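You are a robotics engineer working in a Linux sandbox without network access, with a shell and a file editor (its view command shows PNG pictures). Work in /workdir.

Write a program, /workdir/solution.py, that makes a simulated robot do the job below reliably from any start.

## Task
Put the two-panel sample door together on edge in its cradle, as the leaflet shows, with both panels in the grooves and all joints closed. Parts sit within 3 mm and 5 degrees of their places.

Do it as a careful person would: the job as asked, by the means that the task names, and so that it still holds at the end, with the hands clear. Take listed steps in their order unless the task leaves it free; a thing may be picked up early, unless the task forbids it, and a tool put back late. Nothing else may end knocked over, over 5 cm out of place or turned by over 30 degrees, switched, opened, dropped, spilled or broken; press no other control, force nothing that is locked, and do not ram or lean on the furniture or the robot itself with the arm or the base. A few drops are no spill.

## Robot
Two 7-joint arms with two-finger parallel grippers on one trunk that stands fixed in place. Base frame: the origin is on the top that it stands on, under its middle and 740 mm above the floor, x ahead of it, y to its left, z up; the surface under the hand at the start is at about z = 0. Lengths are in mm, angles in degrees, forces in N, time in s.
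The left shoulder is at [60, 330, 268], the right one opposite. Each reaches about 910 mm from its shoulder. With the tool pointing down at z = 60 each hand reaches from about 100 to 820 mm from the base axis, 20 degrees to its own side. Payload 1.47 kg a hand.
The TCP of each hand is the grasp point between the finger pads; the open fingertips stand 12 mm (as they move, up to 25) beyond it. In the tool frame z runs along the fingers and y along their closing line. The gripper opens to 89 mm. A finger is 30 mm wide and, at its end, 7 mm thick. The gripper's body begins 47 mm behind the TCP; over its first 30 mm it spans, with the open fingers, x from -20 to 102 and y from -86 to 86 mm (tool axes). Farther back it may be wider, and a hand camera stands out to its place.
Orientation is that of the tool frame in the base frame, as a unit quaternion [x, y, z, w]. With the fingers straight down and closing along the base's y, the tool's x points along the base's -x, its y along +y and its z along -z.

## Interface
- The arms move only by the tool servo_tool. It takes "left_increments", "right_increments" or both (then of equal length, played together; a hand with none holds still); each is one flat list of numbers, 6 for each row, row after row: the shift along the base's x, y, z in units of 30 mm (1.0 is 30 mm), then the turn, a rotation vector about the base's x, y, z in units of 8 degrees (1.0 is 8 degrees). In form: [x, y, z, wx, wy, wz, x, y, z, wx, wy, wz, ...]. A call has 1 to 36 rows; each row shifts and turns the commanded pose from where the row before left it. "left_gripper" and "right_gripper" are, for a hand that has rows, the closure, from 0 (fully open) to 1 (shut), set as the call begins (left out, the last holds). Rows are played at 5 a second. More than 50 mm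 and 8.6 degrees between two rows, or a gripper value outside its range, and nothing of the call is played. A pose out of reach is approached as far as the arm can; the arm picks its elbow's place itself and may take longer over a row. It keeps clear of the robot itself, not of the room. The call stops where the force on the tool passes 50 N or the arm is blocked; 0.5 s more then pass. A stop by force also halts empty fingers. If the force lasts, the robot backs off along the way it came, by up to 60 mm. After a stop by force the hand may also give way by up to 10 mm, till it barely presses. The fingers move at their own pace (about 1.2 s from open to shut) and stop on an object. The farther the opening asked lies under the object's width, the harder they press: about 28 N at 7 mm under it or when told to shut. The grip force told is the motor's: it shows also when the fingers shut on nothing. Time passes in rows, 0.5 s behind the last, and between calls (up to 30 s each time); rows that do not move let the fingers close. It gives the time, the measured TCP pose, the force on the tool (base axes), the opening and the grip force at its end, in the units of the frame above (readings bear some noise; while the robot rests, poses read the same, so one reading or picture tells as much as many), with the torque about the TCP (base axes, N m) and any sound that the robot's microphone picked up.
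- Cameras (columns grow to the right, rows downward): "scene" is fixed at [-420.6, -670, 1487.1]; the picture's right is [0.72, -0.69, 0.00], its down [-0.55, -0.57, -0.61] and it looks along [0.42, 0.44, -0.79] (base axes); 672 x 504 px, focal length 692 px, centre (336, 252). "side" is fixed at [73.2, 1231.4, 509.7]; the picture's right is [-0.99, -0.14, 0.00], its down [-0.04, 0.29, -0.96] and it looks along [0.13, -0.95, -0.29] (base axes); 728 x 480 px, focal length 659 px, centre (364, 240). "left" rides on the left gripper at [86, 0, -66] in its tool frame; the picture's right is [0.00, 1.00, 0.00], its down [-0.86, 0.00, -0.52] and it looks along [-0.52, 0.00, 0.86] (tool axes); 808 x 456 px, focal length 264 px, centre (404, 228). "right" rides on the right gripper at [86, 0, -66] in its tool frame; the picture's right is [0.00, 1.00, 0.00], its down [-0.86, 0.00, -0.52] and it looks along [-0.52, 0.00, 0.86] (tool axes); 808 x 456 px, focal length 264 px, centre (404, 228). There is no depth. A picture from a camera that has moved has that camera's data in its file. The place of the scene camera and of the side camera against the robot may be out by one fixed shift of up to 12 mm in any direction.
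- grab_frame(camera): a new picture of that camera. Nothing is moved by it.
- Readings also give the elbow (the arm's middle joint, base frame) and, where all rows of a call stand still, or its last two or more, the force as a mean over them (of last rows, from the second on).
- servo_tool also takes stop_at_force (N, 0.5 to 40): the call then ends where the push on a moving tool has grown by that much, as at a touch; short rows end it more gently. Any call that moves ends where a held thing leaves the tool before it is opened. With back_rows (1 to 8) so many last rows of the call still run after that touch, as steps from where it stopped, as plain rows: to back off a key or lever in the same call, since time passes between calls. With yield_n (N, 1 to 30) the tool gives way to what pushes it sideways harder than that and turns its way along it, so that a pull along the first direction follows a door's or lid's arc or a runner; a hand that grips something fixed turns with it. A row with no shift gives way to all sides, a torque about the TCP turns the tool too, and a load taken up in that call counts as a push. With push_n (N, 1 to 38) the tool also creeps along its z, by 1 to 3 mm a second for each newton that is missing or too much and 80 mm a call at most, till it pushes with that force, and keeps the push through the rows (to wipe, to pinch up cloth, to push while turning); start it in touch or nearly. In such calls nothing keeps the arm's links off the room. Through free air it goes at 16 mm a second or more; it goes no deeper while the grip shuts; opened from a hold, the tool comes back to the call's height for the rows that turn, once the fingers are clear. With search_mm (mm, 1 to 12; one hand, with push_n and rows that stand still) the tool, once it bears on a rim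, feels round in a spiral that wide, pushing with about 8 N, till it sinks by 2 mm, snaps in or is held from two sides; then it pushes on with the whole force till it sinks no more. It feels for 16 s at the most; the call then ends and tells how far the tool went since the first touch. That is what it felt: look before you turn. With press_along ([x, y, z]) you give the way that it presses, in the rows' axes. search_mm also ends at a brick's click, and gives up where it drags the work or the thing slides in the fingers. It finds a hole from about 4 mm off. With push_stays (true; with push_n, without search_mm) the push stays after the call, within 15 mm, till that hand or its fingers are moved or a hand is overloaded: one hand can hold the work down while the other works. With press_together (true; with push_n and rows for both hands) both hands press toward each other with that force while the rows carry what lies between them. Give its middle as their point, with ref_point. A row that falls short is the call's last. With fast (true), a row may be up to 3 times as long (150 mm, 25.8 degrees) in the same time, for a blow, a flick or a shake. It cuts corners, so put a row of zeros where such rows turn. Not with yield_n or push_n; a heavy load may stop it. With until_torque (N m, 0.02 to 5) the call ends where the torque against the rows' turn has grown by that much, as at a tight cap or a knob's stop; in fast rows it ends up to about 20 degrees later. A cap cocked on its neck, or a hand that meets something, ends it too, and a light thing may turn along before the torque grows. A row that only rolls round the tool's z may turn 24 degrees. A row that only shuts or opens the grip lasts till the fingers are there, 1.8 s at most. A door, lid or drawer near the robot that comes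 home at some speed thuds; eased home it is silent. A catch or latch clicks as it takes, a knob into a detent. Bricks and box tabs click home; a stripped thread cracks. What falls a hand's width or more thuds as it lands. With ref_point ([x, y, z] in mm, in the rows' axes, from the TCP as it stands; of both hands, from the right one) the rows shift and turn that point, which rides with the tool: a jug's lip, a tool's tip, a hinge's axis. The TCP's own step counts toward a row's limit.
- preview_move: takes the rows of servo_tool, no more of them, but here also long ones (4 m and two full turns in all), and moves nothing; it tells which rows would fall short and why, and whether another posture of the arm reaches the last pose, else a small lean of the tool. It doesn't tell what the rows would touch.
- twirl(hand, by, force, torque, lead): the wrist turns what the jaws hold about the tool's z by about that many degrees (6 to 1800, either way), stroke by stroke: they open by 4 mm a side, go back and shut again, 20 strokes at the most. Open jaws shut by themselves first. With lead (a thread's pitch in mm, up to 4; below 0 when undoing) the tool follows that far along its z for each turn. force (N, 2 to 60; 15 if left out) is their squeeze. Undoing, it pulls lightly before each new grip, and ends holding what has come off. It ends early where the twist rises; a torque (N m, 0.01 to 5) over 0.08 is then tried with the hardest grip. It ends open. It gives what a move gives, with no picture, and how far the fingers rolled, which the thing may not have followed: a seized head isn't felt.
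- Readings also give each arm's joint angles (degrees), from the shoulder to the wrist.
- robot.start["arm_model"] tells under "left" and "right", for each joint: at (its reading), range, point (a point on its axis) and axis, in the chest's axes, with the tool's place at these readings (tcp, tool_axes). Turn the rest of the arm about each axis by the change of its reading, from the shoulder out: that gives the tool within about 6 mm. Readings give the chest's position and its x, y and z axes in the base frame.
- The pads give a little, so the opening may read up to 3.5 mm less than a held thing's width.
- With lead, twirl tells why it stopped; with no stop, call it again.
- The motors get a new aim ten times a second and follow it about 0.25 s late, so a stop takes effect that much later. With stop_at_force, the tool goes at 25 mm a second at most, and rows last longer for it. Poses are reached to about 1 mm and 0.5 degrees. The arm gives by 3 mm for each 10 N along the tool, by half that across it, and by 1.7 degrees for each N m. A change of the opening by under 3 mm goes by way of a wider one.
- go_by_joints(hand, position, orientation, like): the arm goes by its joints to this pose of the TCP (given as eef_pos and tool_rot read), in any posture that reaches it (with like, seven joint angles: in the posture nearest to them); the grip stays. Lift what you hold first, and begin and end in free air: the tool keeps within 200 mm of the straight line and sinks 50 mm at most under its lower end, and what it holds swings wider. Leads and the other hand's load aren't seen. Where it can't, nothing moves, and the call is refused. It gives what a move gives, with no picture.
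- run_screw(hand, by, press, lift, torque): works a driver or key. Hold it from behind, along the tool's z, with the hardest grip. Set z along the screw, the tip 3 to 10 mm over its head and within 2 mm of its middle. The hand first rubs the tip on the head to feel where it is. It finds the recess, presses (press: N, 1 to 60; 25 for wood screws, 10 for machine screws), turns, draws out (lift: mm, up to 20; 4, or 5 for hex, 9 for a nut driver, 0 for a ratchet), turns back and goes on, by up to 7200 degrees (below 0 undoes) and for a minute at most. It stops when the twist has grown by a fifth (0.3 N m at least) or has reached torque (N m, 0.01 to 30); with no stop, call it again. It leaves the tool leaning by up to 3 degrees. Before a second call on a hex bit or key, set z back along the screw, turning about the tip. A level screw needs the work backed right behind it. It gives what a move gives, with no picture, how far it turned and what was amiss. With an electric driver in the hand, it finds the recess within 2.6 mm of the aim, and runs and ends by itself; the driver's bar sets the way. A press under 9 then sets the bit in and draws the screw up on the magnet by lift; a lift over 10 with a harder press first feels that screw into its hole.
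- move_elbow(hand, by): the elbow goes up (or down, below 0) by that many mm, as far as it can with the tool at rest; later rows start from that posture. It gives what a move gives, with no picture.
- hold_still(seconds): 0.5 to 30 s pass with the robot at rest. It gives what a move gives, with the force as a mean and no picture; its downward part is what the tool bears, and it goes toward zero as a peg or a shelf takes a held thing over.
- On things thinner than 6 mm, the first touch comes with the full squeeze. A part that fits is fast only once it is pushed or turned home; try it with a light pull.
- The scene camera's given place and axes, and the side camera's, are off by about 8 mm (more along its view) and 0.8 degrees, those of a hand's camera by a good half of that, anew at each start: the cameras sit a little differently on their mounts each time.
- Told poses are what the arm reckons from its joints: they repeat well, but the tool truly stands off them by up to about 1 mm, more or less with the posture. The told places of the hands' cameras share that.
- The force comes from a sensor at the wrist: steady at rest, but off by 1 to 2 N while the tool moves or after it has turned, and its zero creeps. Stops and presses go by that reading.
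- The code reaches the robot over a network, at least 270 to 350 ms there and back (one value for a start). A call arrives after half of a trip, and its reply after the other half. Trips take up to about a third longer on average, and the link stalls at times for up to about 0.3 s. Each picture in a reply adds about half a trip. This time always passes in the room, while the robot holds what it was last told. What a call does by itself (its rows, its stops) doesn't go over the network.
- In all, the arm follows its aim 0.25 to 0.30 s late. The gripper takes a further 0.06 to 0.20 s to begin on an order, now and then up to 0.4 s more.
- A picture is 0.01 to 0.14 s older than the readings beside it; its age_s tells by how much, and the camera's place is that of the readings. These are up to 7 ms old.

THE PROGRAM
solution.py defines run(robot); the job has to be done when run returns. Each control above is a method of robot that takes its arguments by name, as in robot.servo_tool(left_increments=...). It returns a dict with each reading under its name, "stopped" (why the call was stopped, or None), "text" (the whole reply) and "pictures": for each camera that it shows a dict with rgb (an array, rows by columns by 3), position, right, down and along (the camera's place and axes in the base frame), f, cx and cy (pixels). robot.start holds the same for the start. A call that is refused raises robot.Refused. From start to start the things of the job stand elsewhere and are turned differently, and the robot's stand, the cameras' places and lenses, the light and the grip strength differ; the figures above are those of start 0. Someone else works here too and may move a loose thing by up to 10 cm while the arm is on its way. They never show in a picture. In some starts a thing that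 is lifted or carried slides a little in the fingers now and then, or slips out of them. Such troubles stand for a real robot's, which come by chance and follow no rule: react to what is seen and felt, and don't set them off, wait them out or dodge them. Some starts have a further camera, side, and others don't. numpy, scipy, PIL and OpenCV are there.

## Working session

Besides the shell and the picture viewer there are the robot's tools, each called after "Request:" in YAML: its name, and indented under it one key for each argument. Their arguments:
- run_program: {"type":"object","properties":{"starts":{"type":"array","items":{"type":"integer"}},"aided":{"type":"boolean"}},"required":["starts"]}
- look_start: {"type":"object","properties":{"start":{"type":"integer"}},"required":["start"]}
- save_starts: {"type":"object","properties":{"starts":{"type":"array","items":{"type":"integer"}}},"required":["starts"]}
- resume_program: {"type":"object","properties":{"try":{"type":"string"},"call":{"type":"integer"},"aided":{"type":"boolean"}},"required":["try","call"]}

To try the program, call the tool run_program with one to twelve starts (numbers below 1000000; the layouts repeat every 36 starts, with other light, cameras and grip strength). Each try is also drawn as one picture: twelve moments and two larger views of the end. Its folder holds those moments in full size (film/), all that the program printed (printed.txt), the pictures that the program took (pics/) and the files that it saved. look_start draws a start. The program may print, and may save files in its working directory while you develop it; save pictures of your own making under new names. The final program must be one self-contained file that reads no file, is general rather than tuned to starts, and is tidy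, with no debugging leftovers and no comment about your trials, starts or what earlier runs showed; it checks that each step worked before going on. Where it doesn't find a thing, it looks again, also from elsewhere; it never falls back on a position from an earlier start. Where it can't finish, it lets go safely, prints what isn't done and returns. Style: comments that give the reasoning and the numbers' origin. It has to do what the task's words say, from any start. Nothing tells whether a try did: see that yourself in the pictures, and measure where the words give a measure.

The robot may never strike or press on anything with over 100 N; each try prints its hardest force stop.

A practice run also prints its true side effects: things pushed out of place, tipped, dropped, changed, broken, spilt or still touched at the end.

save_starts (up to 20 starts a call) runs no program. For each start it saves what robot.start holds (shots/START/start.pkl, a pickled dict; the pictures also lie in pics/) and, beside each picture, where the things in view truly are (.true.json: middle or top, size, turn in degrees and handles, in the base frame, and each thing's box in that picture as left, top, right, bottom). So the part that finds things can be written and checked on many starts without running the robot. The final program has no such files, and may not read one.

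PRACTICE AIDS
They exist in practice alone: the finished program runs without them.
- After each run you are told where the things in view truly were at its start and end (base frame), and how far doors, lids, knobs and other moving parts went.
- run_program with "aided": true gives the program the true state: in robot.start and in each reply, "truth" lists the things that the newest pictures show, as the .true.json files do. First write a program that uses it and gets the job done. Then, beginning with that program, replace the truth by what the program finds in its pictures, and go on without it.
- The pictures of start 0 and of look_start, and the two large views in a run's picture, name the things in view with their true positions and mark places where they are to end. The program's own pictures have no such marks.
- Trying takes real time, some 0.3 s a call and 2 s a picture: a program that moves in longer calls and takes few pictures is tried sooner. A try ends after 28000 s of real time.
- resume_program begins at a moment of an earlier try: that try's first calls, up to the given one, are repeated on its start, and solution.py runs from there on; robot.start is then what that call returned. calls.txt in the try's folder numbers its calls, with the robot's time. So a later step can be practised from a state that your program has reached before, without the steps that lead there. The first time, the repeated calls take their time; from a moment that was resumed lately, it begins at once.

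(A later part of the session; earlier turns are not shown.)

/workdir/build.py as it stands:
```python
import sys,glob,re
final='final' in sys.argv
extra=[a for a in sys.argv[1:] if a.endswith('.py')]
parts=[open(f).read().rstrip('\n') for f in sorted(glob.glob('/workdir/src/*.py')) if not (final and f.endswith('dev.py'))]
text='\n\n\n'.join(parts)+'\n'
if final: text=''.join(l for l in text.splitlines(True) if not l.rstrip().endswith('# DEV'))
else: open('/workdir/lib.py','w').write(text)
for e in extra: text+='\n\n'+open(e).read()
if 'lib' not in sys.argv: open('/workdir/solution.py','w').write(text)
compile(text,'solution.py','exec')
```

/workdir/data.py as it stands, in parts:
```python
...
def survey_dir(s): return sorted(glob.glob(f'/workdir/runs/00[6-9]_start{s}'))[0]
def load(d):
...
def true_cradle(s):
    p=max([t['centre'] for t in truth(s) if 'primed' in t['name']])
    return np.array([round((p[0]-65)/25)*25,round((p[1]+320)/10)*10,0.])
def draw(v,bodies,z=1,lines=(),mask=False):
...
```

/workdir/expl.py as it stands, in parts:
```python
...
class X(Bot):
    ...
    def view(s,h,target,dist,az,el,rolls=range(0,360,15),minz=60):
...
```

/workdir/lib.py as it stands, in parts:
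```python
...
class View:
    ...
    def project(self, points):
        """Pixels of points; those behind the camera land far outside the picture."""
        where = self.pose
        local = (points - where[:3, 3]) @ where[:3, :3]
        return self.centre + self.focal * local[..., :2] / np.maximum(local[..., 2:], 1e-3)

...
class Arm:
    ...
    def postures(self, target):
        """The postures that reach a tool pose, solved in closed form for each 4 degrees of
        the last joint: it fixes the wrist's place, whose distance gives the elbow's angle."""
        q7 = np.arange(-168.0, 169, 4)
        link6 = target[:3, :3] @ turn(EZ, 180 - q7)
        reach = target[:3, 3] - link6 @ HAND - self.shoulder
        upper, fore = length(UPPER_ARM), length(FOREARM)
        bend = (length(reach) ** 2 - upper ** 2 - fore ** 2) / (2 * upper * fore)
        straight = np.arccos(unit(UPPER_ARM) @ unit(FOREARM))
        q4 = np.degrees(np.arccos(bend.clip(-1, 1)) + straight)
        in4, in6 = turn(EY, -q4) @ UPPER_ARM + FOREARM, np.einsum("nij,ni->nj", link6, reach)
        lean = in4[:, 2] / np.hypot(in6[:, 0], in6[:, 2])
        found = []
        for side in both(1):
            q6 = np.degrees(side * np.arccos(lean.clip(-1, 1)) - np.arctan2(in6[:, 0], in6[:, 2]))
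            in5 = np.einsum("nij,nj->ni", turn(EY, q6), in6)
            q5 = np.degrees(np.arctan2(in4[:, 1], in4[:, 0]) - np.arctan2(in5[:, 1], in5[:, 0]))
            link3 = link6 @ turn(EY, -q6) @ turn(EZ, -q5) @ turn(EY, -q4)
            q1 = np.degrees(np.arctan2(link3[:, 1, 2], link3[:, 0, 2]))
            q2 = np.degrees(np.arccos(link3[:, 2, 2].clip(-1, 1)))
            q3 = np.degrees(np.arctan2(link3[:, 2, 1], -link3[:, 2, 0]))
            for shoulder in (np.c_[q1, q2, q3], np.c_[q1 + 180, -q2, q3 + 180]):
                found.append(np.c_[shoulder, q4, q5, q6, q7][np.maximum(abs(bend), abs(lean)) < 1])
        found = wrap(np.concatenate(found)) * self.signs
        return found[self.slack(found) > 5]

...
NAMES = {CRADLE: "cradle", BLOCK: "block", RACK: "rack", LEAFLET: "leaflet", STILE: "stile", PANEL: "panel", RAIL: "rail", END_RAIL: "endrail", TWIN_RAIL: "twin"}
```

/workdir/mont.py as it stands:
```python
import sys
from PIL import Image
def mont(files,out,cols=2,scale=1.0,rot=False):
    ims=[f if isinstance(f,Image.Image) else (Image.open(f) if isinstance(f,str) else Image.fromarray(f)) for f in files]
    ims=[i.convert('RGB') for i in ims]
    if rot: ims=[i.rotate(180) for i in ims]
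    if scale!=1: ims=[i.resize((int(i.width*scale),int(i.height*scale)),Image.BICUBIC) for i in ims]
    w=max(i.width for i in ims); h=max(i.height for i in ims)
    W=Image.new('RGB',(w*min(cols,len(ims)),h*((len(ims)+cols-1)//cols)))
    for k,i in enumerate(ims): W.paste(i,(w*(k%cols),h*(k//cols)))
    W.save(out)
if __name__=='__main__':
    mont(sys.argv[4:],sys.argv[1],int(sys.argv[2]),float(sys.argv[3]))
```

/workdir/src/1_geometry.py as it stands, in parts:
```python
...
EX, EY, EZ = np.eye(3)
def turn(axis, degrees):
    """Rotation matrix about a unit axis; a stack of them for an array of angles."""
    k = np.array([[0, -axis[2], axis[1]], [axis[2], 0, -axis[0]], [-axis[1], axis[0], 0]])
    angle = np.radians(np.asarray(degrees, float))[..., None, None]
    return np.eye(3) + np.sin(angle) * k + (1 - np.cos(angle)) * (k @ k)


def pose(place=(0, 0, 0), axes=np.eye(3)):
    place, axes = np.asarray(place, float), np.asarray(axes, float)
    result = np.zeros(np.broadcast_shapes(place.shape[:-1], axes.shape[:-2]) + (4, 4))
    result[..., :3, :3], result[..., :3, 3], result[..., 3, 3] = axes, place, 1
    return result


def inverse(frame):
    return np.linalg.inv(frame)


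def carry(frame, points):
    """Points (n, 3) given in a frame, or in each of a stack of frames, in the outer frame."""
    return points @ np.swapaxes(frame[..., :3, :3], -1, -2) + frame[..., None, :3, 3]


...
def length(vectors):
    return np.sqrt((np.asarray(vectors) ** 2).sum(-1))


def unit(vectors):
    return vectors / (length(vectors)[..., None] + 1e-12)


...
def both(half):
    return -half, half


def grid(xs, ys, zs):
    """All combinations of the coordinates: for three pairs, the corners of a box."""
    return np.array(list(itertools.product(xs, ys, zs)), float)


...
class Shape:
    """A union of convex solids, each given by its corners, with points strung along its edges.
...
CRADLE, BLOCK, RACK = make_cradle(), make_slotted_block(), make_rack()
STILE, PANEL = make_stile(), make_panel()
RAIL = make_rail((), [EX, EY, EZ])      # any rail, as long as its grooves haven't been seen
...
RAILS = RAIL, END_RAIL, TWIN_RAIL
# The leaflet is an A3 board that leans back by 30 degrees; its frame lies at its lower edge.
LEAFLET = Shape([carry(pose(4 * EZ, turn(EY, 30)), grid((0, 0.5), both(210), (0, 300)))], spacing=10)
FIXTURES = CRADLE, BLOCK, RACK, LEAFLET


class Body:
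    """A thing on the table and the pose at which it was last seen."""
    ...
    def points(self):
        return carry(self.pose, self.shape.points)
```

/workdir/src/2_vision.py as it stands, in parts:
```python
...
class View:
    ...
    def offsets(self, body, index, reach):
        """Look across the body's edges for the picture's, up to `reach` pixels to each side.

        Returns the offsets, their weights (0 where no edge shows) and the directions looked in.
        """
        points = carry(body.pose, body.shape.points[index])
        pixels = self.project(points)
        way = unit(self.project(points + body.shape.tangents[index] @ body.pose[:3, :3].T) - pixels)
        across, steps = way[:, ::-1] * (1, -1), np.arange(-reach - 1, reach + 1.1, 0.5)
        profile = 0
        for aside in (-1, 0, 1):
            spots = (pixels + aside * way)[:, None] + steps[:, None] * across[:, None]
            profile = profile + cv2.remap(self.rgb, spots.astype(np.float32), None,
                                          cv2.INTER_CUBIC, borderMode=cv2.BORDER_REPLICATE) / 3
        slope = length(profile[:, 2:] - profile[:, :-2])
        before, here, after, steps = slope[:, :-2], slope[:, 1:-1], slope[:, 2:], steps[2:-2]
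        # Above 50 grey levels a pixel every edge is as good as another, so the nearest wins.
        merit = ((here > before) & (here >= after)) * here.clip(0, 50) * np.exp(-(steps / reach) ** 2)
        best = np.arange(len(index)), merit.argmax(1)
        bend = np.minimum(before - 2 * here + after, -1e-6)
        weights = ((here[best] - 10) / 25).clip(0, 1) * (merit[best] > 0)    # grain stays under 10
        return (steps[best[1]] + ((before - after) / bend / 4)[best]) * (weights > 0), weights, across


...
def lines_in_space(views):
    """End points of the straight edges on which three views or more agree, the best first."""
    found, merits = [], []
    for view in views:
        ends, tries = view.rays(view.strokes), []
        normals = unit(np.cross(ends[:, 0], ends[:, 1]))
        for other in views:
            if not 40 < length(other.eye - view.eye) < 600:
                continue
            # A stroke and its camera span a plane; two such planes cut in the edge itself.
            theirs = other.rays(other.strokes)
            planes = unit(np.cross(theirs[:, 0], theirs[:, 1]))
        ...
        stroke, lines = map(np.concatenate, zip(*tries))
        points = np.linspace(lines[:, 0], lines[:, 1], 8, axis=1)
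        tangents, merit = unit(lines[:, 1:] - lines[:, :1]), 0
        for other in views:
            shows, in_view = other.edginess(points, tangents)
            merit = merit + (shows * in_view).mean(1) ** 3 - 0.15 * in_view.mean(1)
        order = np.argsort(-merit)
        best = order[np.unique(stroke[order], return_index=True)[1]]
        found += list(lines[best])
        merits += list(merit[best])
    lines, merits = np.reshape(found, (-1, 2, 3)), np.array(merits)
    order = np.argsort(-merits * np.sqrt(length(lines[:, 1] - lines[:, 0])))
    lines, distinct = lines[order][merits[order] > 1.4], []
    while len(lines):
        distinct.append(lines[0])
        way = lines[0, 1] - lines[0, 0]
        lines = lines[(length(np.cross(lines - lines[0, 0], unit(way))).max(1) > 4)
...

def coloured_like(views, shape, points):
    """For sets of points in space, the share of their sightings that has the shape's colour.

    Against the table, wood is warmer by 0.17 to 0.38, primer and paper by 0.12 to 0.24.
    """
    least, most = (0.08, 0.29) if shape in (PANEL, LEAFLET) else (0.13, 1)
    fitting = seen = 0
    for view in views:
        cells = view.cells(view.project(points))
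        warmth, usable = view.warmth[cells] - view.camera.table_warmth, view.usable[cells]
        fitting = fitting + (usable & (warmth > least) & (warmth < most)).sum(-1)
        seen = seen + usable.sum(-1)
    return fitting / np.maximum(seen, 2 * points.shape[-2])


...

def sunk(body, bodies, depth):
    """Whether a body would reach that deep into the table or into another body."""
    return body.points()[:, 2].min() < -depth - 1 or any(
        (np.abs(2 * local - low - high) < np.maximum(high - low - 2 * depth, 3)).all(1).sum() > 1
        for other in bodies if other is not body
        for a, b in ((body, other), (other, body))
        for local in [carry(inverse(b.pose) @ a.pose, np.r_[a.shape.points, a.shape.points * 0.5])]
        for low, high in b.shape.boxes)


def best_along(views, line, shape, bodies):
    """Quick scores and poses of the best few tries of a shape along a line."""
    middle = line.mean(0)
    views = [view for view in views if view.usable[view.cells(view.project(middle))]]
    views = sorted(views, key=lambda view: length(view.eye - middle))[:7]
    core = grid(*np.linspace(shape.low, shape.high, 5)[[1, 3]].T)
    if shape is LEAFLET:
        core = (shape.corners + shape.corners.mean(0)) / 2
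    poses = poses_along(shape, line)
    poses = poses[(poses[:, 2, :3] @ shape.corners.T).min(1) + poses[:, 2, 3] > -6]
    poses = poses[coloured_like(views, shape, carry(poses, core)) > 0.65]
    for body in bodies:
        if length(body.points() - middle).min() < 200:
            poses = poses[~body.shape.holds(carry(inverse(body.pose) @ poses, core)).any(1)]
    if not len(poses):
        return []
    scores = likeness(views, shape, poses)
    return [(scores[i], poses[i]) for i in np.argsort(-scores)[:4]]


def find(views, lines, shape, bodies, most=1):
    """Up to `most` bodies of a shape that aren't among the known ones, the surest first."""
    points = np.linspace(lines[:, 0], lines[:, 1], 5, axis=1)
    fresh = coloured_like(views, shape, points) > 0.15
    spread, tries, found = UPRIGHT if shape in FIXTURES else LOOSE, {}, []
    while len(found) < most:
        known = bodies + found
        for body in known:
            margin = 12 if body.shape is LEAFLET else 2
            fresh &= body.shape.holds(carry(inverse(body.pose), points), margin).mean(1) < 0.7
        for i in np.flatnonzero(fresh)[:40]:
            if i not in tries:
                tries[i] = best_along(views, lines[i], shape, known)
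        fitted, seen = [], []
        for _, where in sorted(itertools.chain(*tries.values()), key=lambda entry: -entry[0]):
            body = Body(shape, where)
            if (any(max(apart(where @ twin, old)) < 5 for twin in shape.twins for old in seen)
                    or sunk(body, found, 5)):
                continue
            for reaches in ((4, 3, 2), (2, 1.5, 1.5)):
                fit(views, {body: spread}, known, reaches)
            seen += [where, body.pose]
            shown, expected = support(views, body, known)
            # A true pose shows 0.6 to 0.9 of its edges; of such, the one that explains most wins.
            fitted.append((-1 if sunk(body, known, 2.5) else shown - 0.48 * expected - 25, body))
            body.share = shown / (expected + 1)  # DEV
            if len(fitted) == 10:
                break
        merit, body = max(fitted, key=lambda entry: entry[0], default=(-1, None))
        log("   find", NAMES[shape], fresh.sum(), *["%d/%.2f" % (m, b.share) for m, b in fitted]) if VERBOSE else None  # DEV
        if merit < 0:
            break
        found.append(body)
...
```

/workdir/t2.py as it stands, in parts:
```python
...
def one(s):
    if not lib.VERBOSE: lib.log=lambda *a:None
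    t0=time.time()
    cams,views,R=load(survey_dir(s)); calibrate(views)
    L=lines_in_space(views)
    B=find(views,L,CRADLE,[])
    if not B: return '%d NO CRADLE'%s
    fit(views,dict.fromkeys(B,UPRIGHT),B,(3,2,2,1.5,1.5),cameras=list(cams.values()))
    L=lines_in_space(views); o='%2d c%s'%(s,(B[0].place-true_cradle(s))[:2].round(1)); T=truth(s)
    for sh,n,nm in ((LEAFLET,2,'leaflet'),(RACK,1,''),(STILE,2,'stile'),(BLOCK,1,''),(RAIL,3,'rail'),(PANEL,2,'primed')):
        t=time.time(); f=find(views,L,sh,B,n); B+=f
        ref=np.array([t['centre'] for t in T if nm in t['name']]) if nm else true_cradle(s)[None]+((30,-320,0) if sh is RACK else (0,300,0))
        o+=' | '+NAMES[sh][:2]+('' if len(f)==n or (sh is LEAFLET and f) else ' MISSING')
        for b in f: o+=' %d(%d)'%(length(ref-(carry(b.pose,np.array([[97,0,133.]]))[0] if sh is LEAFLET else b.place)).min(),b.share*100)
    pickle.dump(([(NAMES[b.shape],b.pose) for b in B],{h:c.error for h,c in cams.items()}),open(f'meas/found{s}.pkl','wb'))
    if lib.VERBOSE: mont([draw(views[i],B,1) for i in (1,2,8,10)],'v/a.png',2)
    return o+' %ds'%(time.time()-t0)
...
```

```bash
cd /workdir && python3 - <<'E'
s=open('src/1_geometry.py').read()
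a=s.index("# The leaflet is an A3");b=s.index("FIXTURES =")
s=s[:a]+'''# The leaflet is an A3 board that leans back by 30 degrees; its frame lies at its lower edge.
# A flight of boxes covers the board, and one more the prop behind its middle.
LEAFLET = Shape([carry(pose(4 * EZ, turn(EY, 30)), grid((0, 0.5), both(210), (0, 300)))],
                [grid((19 * i - 6, 19 * i + 26), both(212), (33 * i - 5, 33 * i + 36))
                 for i in range(8)] + [grid((110, 195), both(190), (0, 170))], spacing=10)
'''+s[b:]
open('src/1_geometry.py','w').write(s)
s=open('src/2_vision.py').read()
s=s.replace("    found, merits = [], []\n","    found = []\n")
a=s.index("        found += list(lines[best])");b=s.index("def coloured_like")
s=s[:a]+'''        found += [(merit[i], lines[i], view.eye) for i in best if merit[i] > 1.3]
    found.sort(key=lambda entry: -entry[0] * np.sqrt(length(entry[1][1] - entry[1][0])))
    rest, distinct = np.reshape([(*line, eye) for _, line, eye in found], (-1, 3, 3)), []
    while len(rest):
        # A better line accounts for every stroke that it runs along in that stroke's picture.
        (a, b, _), rest = rest[0], rest[1:]
        distinct.append((a, b))
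        eyes = rest[:, 2:]
        ends, ray_a, ray_b = unit(rest[:, :2] - eyes), unit(a - eyes), unit(b - eyes)
        aside = np.abs((ends * unit(np.cross(ray_a, ray_b))).sum(-1)).max(1)
        along = length(ends - (ray_a + ray_b) / 2) / length(ray_b - ray_a)
        rest = rest[(aside * views[0].focal > 2) | (along.max(1) > 0.9)]
    return np.reshape(distinct, (-1, 2, 3))


'''+s[b:]
s=s.replace('''        for i in np.flatnonzero(fresh)[:40]:
            if i not in tries:
                tries[i] = best_along(views, lines[i], shape, known)
''','''        for i in np.flatnonzero(fresh):
            if i not in tries and sum(bool(tries[j]) for j in tries if fresh[j]) < 40:
                tries[i] = best_along(views, lines[i], shape, known)
''')
open('src/2_vision.py','w').write(s)
s=open('t2.py').read()
s=s.replace("(RACK,1,''),(STILE,2,'stile'),(BLOCK,1,''),(RAIL,3,'rail'),(PANEL,2,'primed')","(STILE,2,'stile'),(BLOCK,1,''),(RAIL,3,'rail'),(PANEL,2,'primed'),(RACK,1,'')").replace("(0,300,0)","(49,300,0)").replace("NAMES[sh][:2]","NAMES[sh][:3]")
open('t2.py','w').write(s)
E
python3 build.py lib; python3 t2.py
```

```text
 0 c[ 0.5 -0.8] | lea 1(87) 934(58) | sti 1(91) 1(82) | blo 2(68) | rai 0(80) 1(86) 0(80) | pan 1(62) 531(67) | rac MISSING 22s
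 1 c[-0.9 -0.7] | lea 0(78) 655(63) | sti 1(91) 0(96) | blo 1(80) | rai 1(90) 2(92) 1(92) | pan 2(69) 2(62) | rac MISSING 20s
 2 c[-0.8  0. ] | lea 0(86) | sti 1(90) 1(96) | blo 0(75) | rai 0(90) 1(89) 0(88) | pan 1(71) 1(58) | rac MISSING 21s
 3 c[0.3 0.7] | lea 1(83) | sti 0(89) 1(92) | blo 1(78) | rai 1(87) 0(88) 0(86) | pan 1(64) 4(65) | rac MISSING 19s
 4 c[-0.8  0.4] | lea 1(91) | sti 0(92) 0(90) | blo 0(80) | rai 1(89) 0(90) 1(84) | pan 2(71) 1(66) | rac 1(89) 19s
 5 c[-1.   1.1] | lea 1(74) | sti 1(86) 1(92) | blo 1(76) | rai 1(89) 1(86) 1(81) | pan 13(59) 1(52) | rac MISSING 19s
 6 c[-1.4  0.9] | lea 2(81) | sti 1(84) 1(88) | blo 0(62) | rai 2(84) 1(81) 2(82) | pan 18(55) 61(54) | rac MISSING 19s
 7 c[-0.1 -0.3] | lea 0(79) 960(57) | sti 0(74) 0(83) | blo 1(77) | rai 0(87) 0(89) 1(83) | pan 3(60) 531(61) | rac MISSING 20s
 8 c[ 0.1 -0. ] | lea 0(80) 670(55) | sti 0(91) 1(89) | blo 0(80) | rai 0(91) 0(94) 0(91) | pan 1(68) 1(72) | rac MISSING 18s
 9 c[-0.2  0.3] | lea 0(78) | sti 0(87) 0(89) | blo 0(74) | rai 1(89) 0(79) 1(86) | pan 62(52) 531(55) | rac MISSING 19s
10 c[ 0.  -0.2] | lea 0(72) 640(78) | sti 1(91) 0(90) | blo 1(66) | rai 0(88) 1(90) 0(89) | pan 1(73) 9(64) | rac MISSING 21s
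11 c[-0.7 -0.3] | lea 1(83) | sti 1(88) 0(86) | blo 0(73) | rai 2(89) 1(85) 2(81) | pan 3(61) 12(57) | rac MISSING 20s
12 c[0.  0.4] | lea 0(80) 847(82) | sti 1(96) 1(90) | blo 0(82) | rai 0(93) 0(92) 0(91) | pan 2(68) 1(68) | rac MISSING 21s
13 c[0.1 0.2] | lea 0(85) 644(59) | sti 1(91) 0(93) | blo 0(76) | rai 0(86) 1(86) 0(88) | pan 0(61) 1(54) | rac MISSING 22s
14 c[0.1 0.3] | lea 1(79) | sti 1(82) 0(92) | blo 1(74) | rai 1(84) 1(85) 0(80) | pan 1(62) 1(61) | rac MISSING 18s
15 c[-0.4 -0.5] | lea 0(72) 742(75) | sti 1(89) 1(81) | blo 1(76) | rai 1(85) 1(81) 0(78) | pan 63(57) 5(55) | rac MISSING 21s
16 c[0.4 0.2] | lea 0(81) | sti 0(92) 0(91) | blo 1(80) | rai 0(92) 1(91) 0(88) | pan 1(74) 1(74) | rac MISSING 24s
17 c[ 0.3 -0.1] | lea 0(75) | sti 0(86) 0(83) | blo 1(74) | rai 0(89) 1(78) 1(75) | pan 0(63) 4(60) | rac MISSING 26s
18 c[-0.5  0.6] | lea 0(81) | sti 0(90) 0(94) | blo 0(78) | rai 1(87) 1(87) 1(83) | pan 2(66) 2(60) | rac MISSING 19s
19 c[-0.   0.3] | lea 0(85) 955(57) | sti 0(92) 1(92) | blo 0(77) | rai MISSING 0(87) 1(84) | pan 12(60) 1(59) | rac MISSING 19s
20 c[-0.9 -0.1] | lea 0(86) 758(83) | sti 1(87) 0(93) | blo 1(80) | rai 1(86) 0(87) 1(87) | pan 8(65) 13(57) | rac MISSING 22s
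21 c[-0.3  0.5] | lea 0(70) 692(81) | sti 0(78) 0(82) | blo 0(51) | rai 1(83) 1(77) 0(75) | pan MISSING 62(54) | rac MISSING 22s
22 c[0.3 0.2] | lea 0(69) | sti 0(89) 0(80) | blo 1(69) | rai 0(83) 0(79) 0(85) | pan MISSING 61(56) | rac MISSING 20s
23 c[-1.3  0.7] | lea 1(86) | sti 0(86) 1(90) | blo 0(72) | rai 1(86) 1(84) 1(75) | pan 2(59) 5(54) | rac MISSING 21s
24 c[-0.3  0.5] | lea 0(90) 703(84) | sti 0(89) 0(95) | blo 0(77) | rai 1(86) 1(90) 1(87) | pan 1(60) 2(55) | rac MISSING 21s
25 c[ 0.2 -0.6] | lea 0(77) 780(71) | sti 0(92) 0(97) | blo 1(71) | rai 1(83) 1(88) 1(90) | pan 61(61) 2(62) | rac MISSING 22s
26 c[-0.3  0.7] | lea 0(79) | sti 0(83) 1(91) | blo 0(76) | rai 0(86) 0(83) 0(88) | pan MISSING 60(57) | rac MISSING 19s
27 c[ 0.6 -0.3] | lea 1(80) 881(58) | sti 1(80) 1(87) | blo 1(73) | rai 0(83) 1(85) 1(87) | pan MISSING 2(52) | rac MISSING 21s
28 c[-1.1 -0.1] | lea 1(82) 782(69) | sti 0(90) 1(84) | blo 1(75) | rai 1(86) 1(82) 2(89) | pan 10(55) 6(55) | rac 0(84) 21s
29 c[ 0.7 -0. ] | lea 1(74) 991(53) | sti 1(88) 0(86) | blo 1(75) | rai 0(88) 0(87) 0(89) | pan 3(68) 1(58) | rac MISSING 20s
30 c[ 0.1 -0.5] | lea 0(77) | sti 0(78) 0(89) | blo 1(74) | rai 0(82) 0(84) 1(86) | pan MISSING 62(56) | rac MISSING 19s
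31 c[-0.1 -0.3] | lea 0(87) | sti 1(90) 0(94) | blo 1(66) | rai 0(92) 0(93) 1(92) | pan 5(75) 1(72) | rac MISSING 19s
32 c[ 0.1 -0.1] | lea 0(78) 797(68) | sti 0(91) 0(93) | blo 1(79) | rai 0(89) 1(92) 0(86) | pan 1(60) 9(56) | rac 0(88) 22s
33 c[-0.6  0.3] | lea 0(77) 612(89) | sti 0(94) 1(90) | blo 0(76) | rai 0(84) 0(92) 0(90) | pan 9(64) 10(60) | rac 0(89) 22s
34 c[-0.3 -0.6] | lea 0(84) 767(70) | sti 1(80) 0(93) | blo 1(72) | rai 1(74) 1(80) 1(79) | pan 1(63) 1(62) | rac MISSING 19s
35 c[-0.5  0.9] | lea 0(78) 786(72) | sti 0(89) 1(85) | blo 0(65) | rai 0(87) 0(87) 1(86) | pan 3(62) 1(57) | rac MISSING 20s
```

```bash
cd /workdir && python3 t2.py 22 | tail -5; cat > t3.py <<'E'
from data import *
SH={v:k for k,v in NAMES.items()}
s=int(sys.argv[1])
cams,views,R=load(survey_dir(s)); F,E=pickle.load(open(f'meas/found{s}.pkl','rb'))
for h in cams: cams[h].error=E[h]
B=[Body(SH[n],p) for n,p in F]; c=true_cradle(s)+(30,-320,70)
ims=[]
for v in views[6:]:
    u=v.project(c).astype(int); im=draw(v,B,3); x,y=np.clip(u[0]-80,0,648),np.clip(u[1]-65,0,326)
    ims.append(im[3*y:3*y+390,3*x:3*x+480])
mont(ims,'v/a.png',3)
E
python3 t3.py 22
```

```text
   find rail 158 690/0.76 694/0.76 721/0.79 725/0.79 672/0.75 692/0.76 143/0.54 2/0.49 713/0.79 323/0.61
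   find rail 151 767/0.85 767/0.85 765/0.85 762/0.85 217/0.59 414/0.68 -1/0.36 -1/0.36 -1/0.35 -120/0.34
   find panel 149 -22/0.48 88/0.56 -23/0.48 -16/0.49 -65/0.44 -74/0.43 -77/0.43 -49/0.46 -88/0.42 19/0.51
   find panel 142 -1/0.50 -16/0.49 -1/0.54 -1/0.48 -18/0.50 -55/0.45 -74/0.44 -25/0.48 -1/0.17 -1/0.17
   find rack 136 -1/0.78 -1/0.61 -1/0.77 -1/0.45 -1/0.34 -1/0.37 -1/0.38 -1/0.35 -1/0.29 -1/0.28
```

View /workdir/v/a.png

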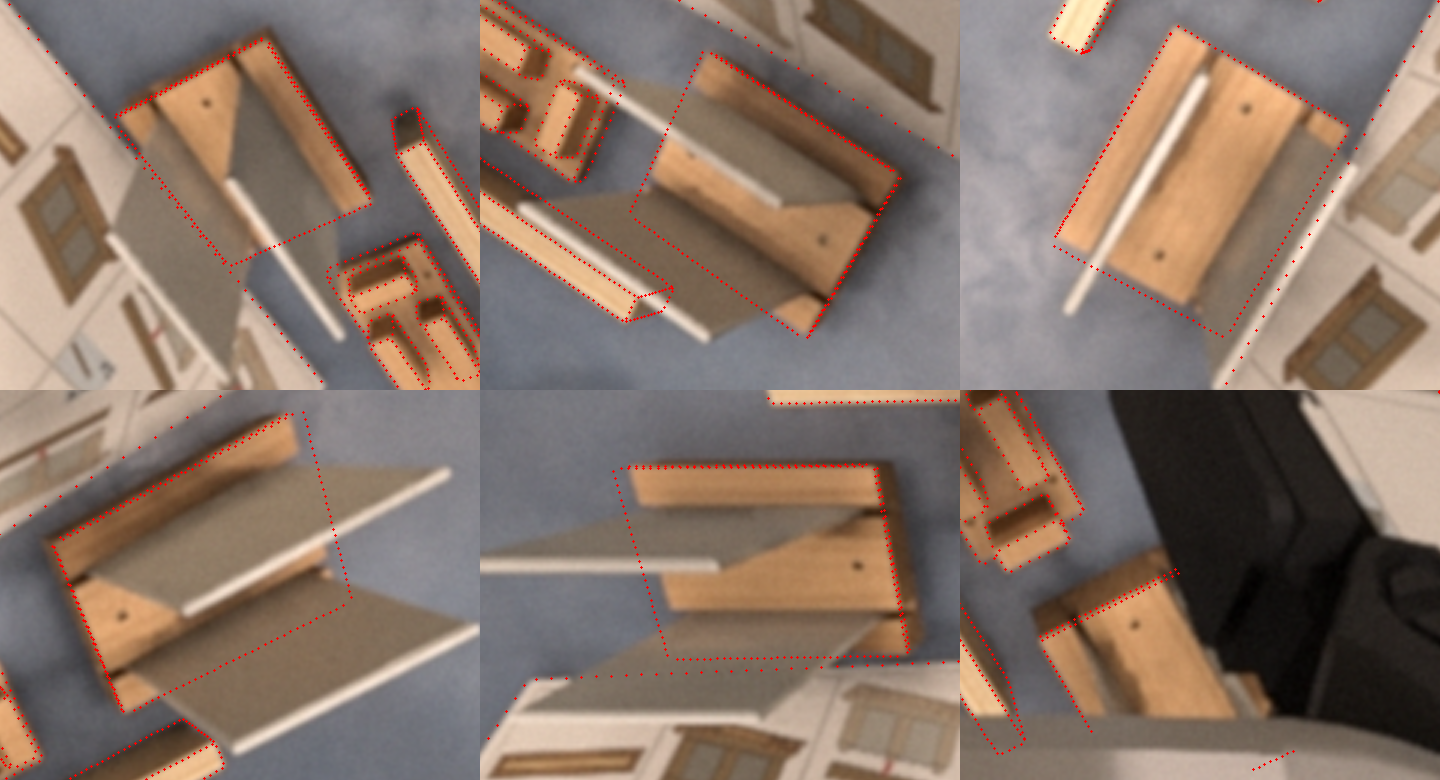

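```bash
cd /workdir && python3 - <<'E'
s=open('src/2_vision.py').read()
s=s.replace('''        slope = length(profile[:, 2:] - profile[:, :-2])
''','''        # Slopes count against the brightness there, so that edges in the shade weigh as much.
        slope = length(profile[:, 2:] - profile[:, :-2]) * 200 / (profile.mean((1, 2)) + 20)[:, None]
''')
a=s.index("def sunk(");b=s.index("def best_along")
s=s[:a]+'''def sunk(body, bodies, depth):
    """Whether a body would reach that deep into the table or into another body."""
    def enters(a, b):
        local = carry(inverse(b.pose) @ a.pose, np.r_[a.shape.points, a.shape.points / 2])
        return any(((local > low + depth) & (local < high - depth)).all(1).sum() > 1
                   for low, high in b.shape.boxes)

    return body.points()[:, 2].min() < -depth - 1 or any(
        enters(body, other) or enters(other, body) or length(body.place - other.place) < 15
        for other in bodies if other is not body)


'''+s[b:]
s=s.replace("def find(views, lines, shape, bodies, most=1):","def find(views, lines, shape, bodies, most=1, guesses=()):")
s=s.replace('''        for _, where in sorted(itertools.chain(*tries.values()), key=lambda entry: -entry[0]):
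''','''        ranked = sorted(itertools.chain(*tries.values()), key=lambda entry: -entry[0])
        for where in [*guesses, *(where for _, where in ranked)]:
''')
s=s.replace('''            # A true pose shows 0.6 to 0.9 of its edges; of such, the one that explains most wins.
            fitted.append((-1 if sunk(body, known, 2.5) else shown - 0.48 * expected - 25, body))''','''            fitted.append((-1 if sunk(body, known, 2.5) else shown - least * expected - 25, body))''')
s=s.replace('''    while len(found) < most:
        known''','''    # A true pose shows 0.6 to 0.9 of its edges; the rack less, behind panels not yet known.
    least = 0.3 if shape is RACK else 0.48
    while len(found) < most:
        known''')
open('src/2_vision.py','w').write(s)
s=open('t2.py').read()
s=s.replace("(LEAFLET,2,'leaflet'),(STILE,2,'stile'),(BLOCK,1,''),(RAIL,3,'rail'),(PANEL,2,'primed'),(RACK,1,'')","(LEAFLET,1,'leaflet'),(STILE,2,'stile'),(BLOCK,1,''),(RACK,1,''),(PANEL,2,'primed'),(RAIL,3,'rail')")
s=s.replace("f=find(views,L,sh,B,n)","f=find(views,L,sh,B,n,[b.pose@pose((x,0,78)) for b in B for x in both(32) if b.shape is RACK and sh is PANEL])").replace("L=lines_in_space(views); o=","L=lines_in_space(views); L=L[(np.abs(L-B[0].place)<600).all((1,2))]; o=")
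open('t2.py','w').write(s)
E
python3 build.py lib; python3 t2.py | cut -c1-170
```

```text
 0 c[ 0.5 -0.8] | lea 1(87) | sti 1(94) 1(88) | blo 2(72) | rac 0(74) | pan 1(71) 18(64) | rai 0(84) 0(86) 1(88) 25s
 1 c[-0.9 -0.7] | lea 0(77) | sti 1(92) 0(96) | blo 1(80) | rac 1(74) | pan 1(79) 1(69) | rai 1(90) 2(92) 1(93) 21s
 2 c[-0.8  0. ] | lea 0(85) | sti 1(91) 1(96) | blo 0(77) | rac 1(75) | pan 1(78) 5(65) | rai 0(91) 1(90) 0(90) 21s
 3 c[0.3 0.7] | lea 1(83) | sti 0(90) 1(93) | blo 1(79) | rac 0(72) | pan 1(72) 17(65) | rai 1(88) 0(89) 0(86) 20s
 4 c[-0.8  0.4] | lea 1(90) | sti 0(93) 0(92) | blo 0(82) | rac 1(73) | pan 2(75) 4(70) | rai 1(90) 0(91) 1(86) 20s
 5 c[-1.   1.1] | lea 1(74) | sti 1(89) 1(94) | blo 1(77) | rac 1(71) | pan 4(62) 13(62) | rai 1(90) 1(88) 1(83) 18s
 6 c[-1.4  0.9] | lea 2(81) | sti 1(85) 1(91) | blo 0(64) | rac 2(70) | pan 3(62) 18(60) | rai 2(86) 2(84) 1(82) 19s
 7 c[-0.1 -0.3] | lea 0(79) | sti 0(75) 0(86) | blo 1(78) | rac 0(74) | pan 1(66) 4(63) | rai 0(87) 0(90) 1(85) 20s
 8 c[ 0.1 -0. ] | lea 0(80) | sti 0(92) 1(91) | blo 0(82) | rac 0(76) | pan 4(73) 18(66) | rai 0(91) 0(94) 1(92) 19s
 9 c[-0.2  0.3] | lea 0(78) | sti 0(89) 0(91) | blo 0(74) | rac 0(73) | pan 1(61) 5(60) | rai 0(89) 0(80) 1(88) 20s
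10 c[ 0.  -0.2] | lea 0(72) | sti 1(92) 0(92) | blo 1(66) | rac 0(73) | pan 8(70) 1(70) | rai 0(88) 1(91) 0(90) 20s
11 c[-0.7 -0.3] | lea 1(84) | sti 1(91) 0(90) | blo 0(74) | rac 1(72) | pan 0(67) 4(65) | rai 2(90) 1(85) 2(82) 19s
12 c[0.  0.4] | lea 0(79) | sti 1(97) 1(91) | blo 0(83) | rac 0(77) | pan 4(72) 3(72) | rai 0(94) 0(92) 0(91) 18s
13 c[0.1 0.2] | lea 0(85) | sti 1(93) 0(94) | blo 0(77) | rac 0(73) | pan 0(70) 4(62) | rai 0(87) 1(88) 0(89) 19s
14 c[0.1 0.4] | lea 1(79) | sti 1(83) 0(94) | blo 1(74) | rac 0(74) | pan 4(69) 2(66) | rai 1(84) 1(85) 0(81) 17s
15 c[-0.4 -0.4] | lea 0(72) | sti 1(85) 1(91) | blo 1(77) | rac 0(68) | pan 2(61) 1(58) | rai 1(88) 0(81) 1(82) 21s
16 c[0.4 0.2] | lea 0(81) | sti 0(94) 0(93) | blo 1(83) | rac 0(75) | pan 4(76) 11(71) | rai 0(93) 1(91) 0(89) 19s
17 c[ 0.3 -0.1] | lea 0(75) | sti 0(88) 0(86) | blo 1(75) | rac 0(71) | pan 4(66) 7(64) | rai 0(89) 1(84) 1(84) 20s
18 c[-0.5  0.6] | lea 0(81) | sti 0(93) 0(95) | blo 0(79) | rac 0(72) | pan 2(74) 2(72) | rai 1(90) 1(88) 1(84) 20s
19 c[-0.   0.3] | lea 0(83) | sti 0(93) 0(93) | blo 0(76) | rac 0(72) | pan 2(64) 9(62) | rai MISSING 0(86) 1(82) 20s
20 c[-0.9 -0.1] | lea 0(86) | sti 1(88) 0(95) | blo 0(81) | rac 0(73) | pan 1(66) 5(67) | rai 1(87) 0(88) 1(88) 22s
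21 c[-0.3  0.4] | lea 0(70) | sti 0(84) 0(88) | blo 0(53) | rac 0(65) | pan 5(53) 3(52) | rai 1(84) 1(79) 0(77) 24s
22 c[0.3 0.2] | lea 0(70) | sti 0(90) 0(86) | blo 1(72) | rac 0(69) | pan 1(57) 17(53) | rai 0(85) 0(79) 0(81) 22s
23 c[-1.3  0.7] | lea 1(86) | sti 0(87) 1(92) | blo 0(73) | rac 1(71) | pan 5(59) 1(58) | rai 1(86) 1(86) 1(76) 19s
24 c[-0.3  0.5] | lea 0(90) | sti 0(92) 0(96) | blo 0(79) | rac 0(71) | pan 5(62) 3(63) | rai 1(87) 1(92) 1(88) 19s
25 c[ 0.2 -0.6] | lea 0(77) | sti 0(93) 0(97) | blo 1(71) | rac 0(74) | pan 2(70) 2(69) | rai 1(83) 1(88) 1(90) 21s
26 c[-0.3  0.7] | lea 0(79) | sti 0(85) 1(93) | blo 0(77) | rac 1(71) | pan 2(63) 4(58) | rai 0(87) 0(84) 0(89) 20s
27 c[ 0.5 -0.3] | lea 1(80) | sti 1(89) 1(92) | blo 1(74) | rac 0(71) | pan 2(62) 1(51) | rai 0(86) 1(88) 1(89) 19s
28 c[-1.1 -0.1] | lea 1(82) | sti 0(92) 1(89) | blo 1(76) | rac 0(69) | pan 2(59) 5(58) | rai 1(87) 1(83) 2(89) 19s
29 c[ 0.7 -0.1] | lea 1(74) | sti 1(90) 1(89) | blo 1(75) | rac 1(71) | pan 1(72) 5(68) | rai 0(90) 0(87) 0(90) 19s
30 c[ 0.1 -0.5] | lea 0(77) | sti 0(79) 0(92) | blo 1(75) | rac 0(70) | pan MISSING 3(55) | rai 0(83) 0(86) 1(88) 21s
31 c[-0.1 -0.2] | lea 0(88) | sti 1(91) 0(95) | blo 1(67) | rac 0(77) | pan 5(80) 1(78) | rai 0(92) 0(91) 1(93) 19s
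32 c[ 0.1 -0.1] | lea 0(79) | sti 0(93) 0(95) | blo 1(81) | rac 0(72) | pan 1(70) 2(66) | rai 0(90) 1(94) 0(88) 24s
33 c[-0.6  0.3] | lea 0(76) | sti 0(95) 1(91) | blo 0(77) | rac 0(72) | pan 1(65) 2(64) | rai 0(85) 1(92) 0(91) 21s
34 c[-0.3 -0.5] | lea 0(83) | sti 1(85) 0(95) | blo 1(74) | rac 0(75) | pan 4(70) 13(54) | rai 1(77) 1(82) 1(82) 20s
35 c[-0.5  0.9] | lea 0(77) | sti 0(90) 1(87) | blo 0(65) | rac 1(72) | pan 17(66) 0(66) | rai 0(87) 0(88) 1(87) 20s
```

```bash
cd /workdir && python3 t2.py 19 | cut -c1-200 | tail -12; cat > t3.py <<'E'
from data import *
SH={v:k for k,v in NAMES.items()}
s=int(sys.argv[1])
cams,views,R=load(survey_dir(s)); F,E=pickle.load(open(f'meas/found{s}.pkl','rb'))
for h in cams: cams[h].error=E[h]
print(E)
B=[Body(SH[n],p) for n,p in F]; L=lines_in_space(views); print([b.place for b in B[-2:]])
mont([draw(v,[],1,L[:300]) for v in views[:2]],'v/a.png',2)
E
python3 t3.py 19
```

```text
calibrated 821 3608 [ 0.05 -1.64  2.33  0.03 -0.14  0.18] [ 0.6  -2.52  4.16  0.1   0.07  0.52]
   find cradle 302 1360/0.75 952/0.67 -274/0.31 -287/0.30 -285/0.31 -382/0.26 -1093/0.24 -886/0.26 -1275/0.25 -1288/0.24
   find leaflet 214 296/0.83 83/0.60 25/0.64 26/0.64 86/0.55 107/0.63 21/0.63 14/0.60 174/0.60 97/0.61
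   find stile 149 2188/0.93 1303/0.96 1114/0.93 1951/0.88 989/0.88 1578/0.79 1095/0.93 1459/0.77 1239/0.75 1436/0.76
   find stile 143 1114/0.93 989/0.88 1095/0.93 868/0.83 614/0.73 475/0.68 288/0.60 436/0.66 -88/0.45 790/0.79
   find block 137 486/0.77 126/0.56 139/0.57 -245/0.33 -229/0.35 -222/0.36 -372/0.25 -265/0.32 -249/0.33 -1/0.29
   find rack 131 960/0.73 898/0.70 630/0.58 544/0.54 466/0.51 291/0.44 222/0.41 46/0.33 149/0.38 85/0.35
   find panel 121 -17/0.49 10/0.51 129/0.63 145/0.64 130/0.62 112/0.61 -1/0.61 154/0.65 -1/0.62 -7/0.49
   find panel 113 10/0.51 130/0.62 -7/0.49 -1/0.55 134/0.62 -25/0.48 -1/0.52 -1/0.20 -1/0.42 -1/0.42
   find rail 106 980/0.86 944/0.82 982/0.86 822/0.84 980/0.86 877/0.81 693/0.73 822/0.84 836/0.84 745/0.78
   find rail 102 944/0.82 -1/0.88 877/0.81 693/0.73 -1/0.88 -1/0.87 430/0.64 599/0.70 440/0.65 859/0.80
   find rail 98 -1/0.88 -1/0.88 -1/0.87 -1/0.62 -1/0.60 -1/0.61 -1/0.58 -1/0.35 -1/0.35 -1/0.34
{'left': array([-1.02,  0.84, -0.69,  0.2 ,  0.02,  0.24]), 'right': array([ 0.1 , -1.75,  1.87,  0.1 ,  0.11,  0.54])}
[array([428.64, 223.69,   9.45]), array([417.06,  43.56,   9.02])]
```

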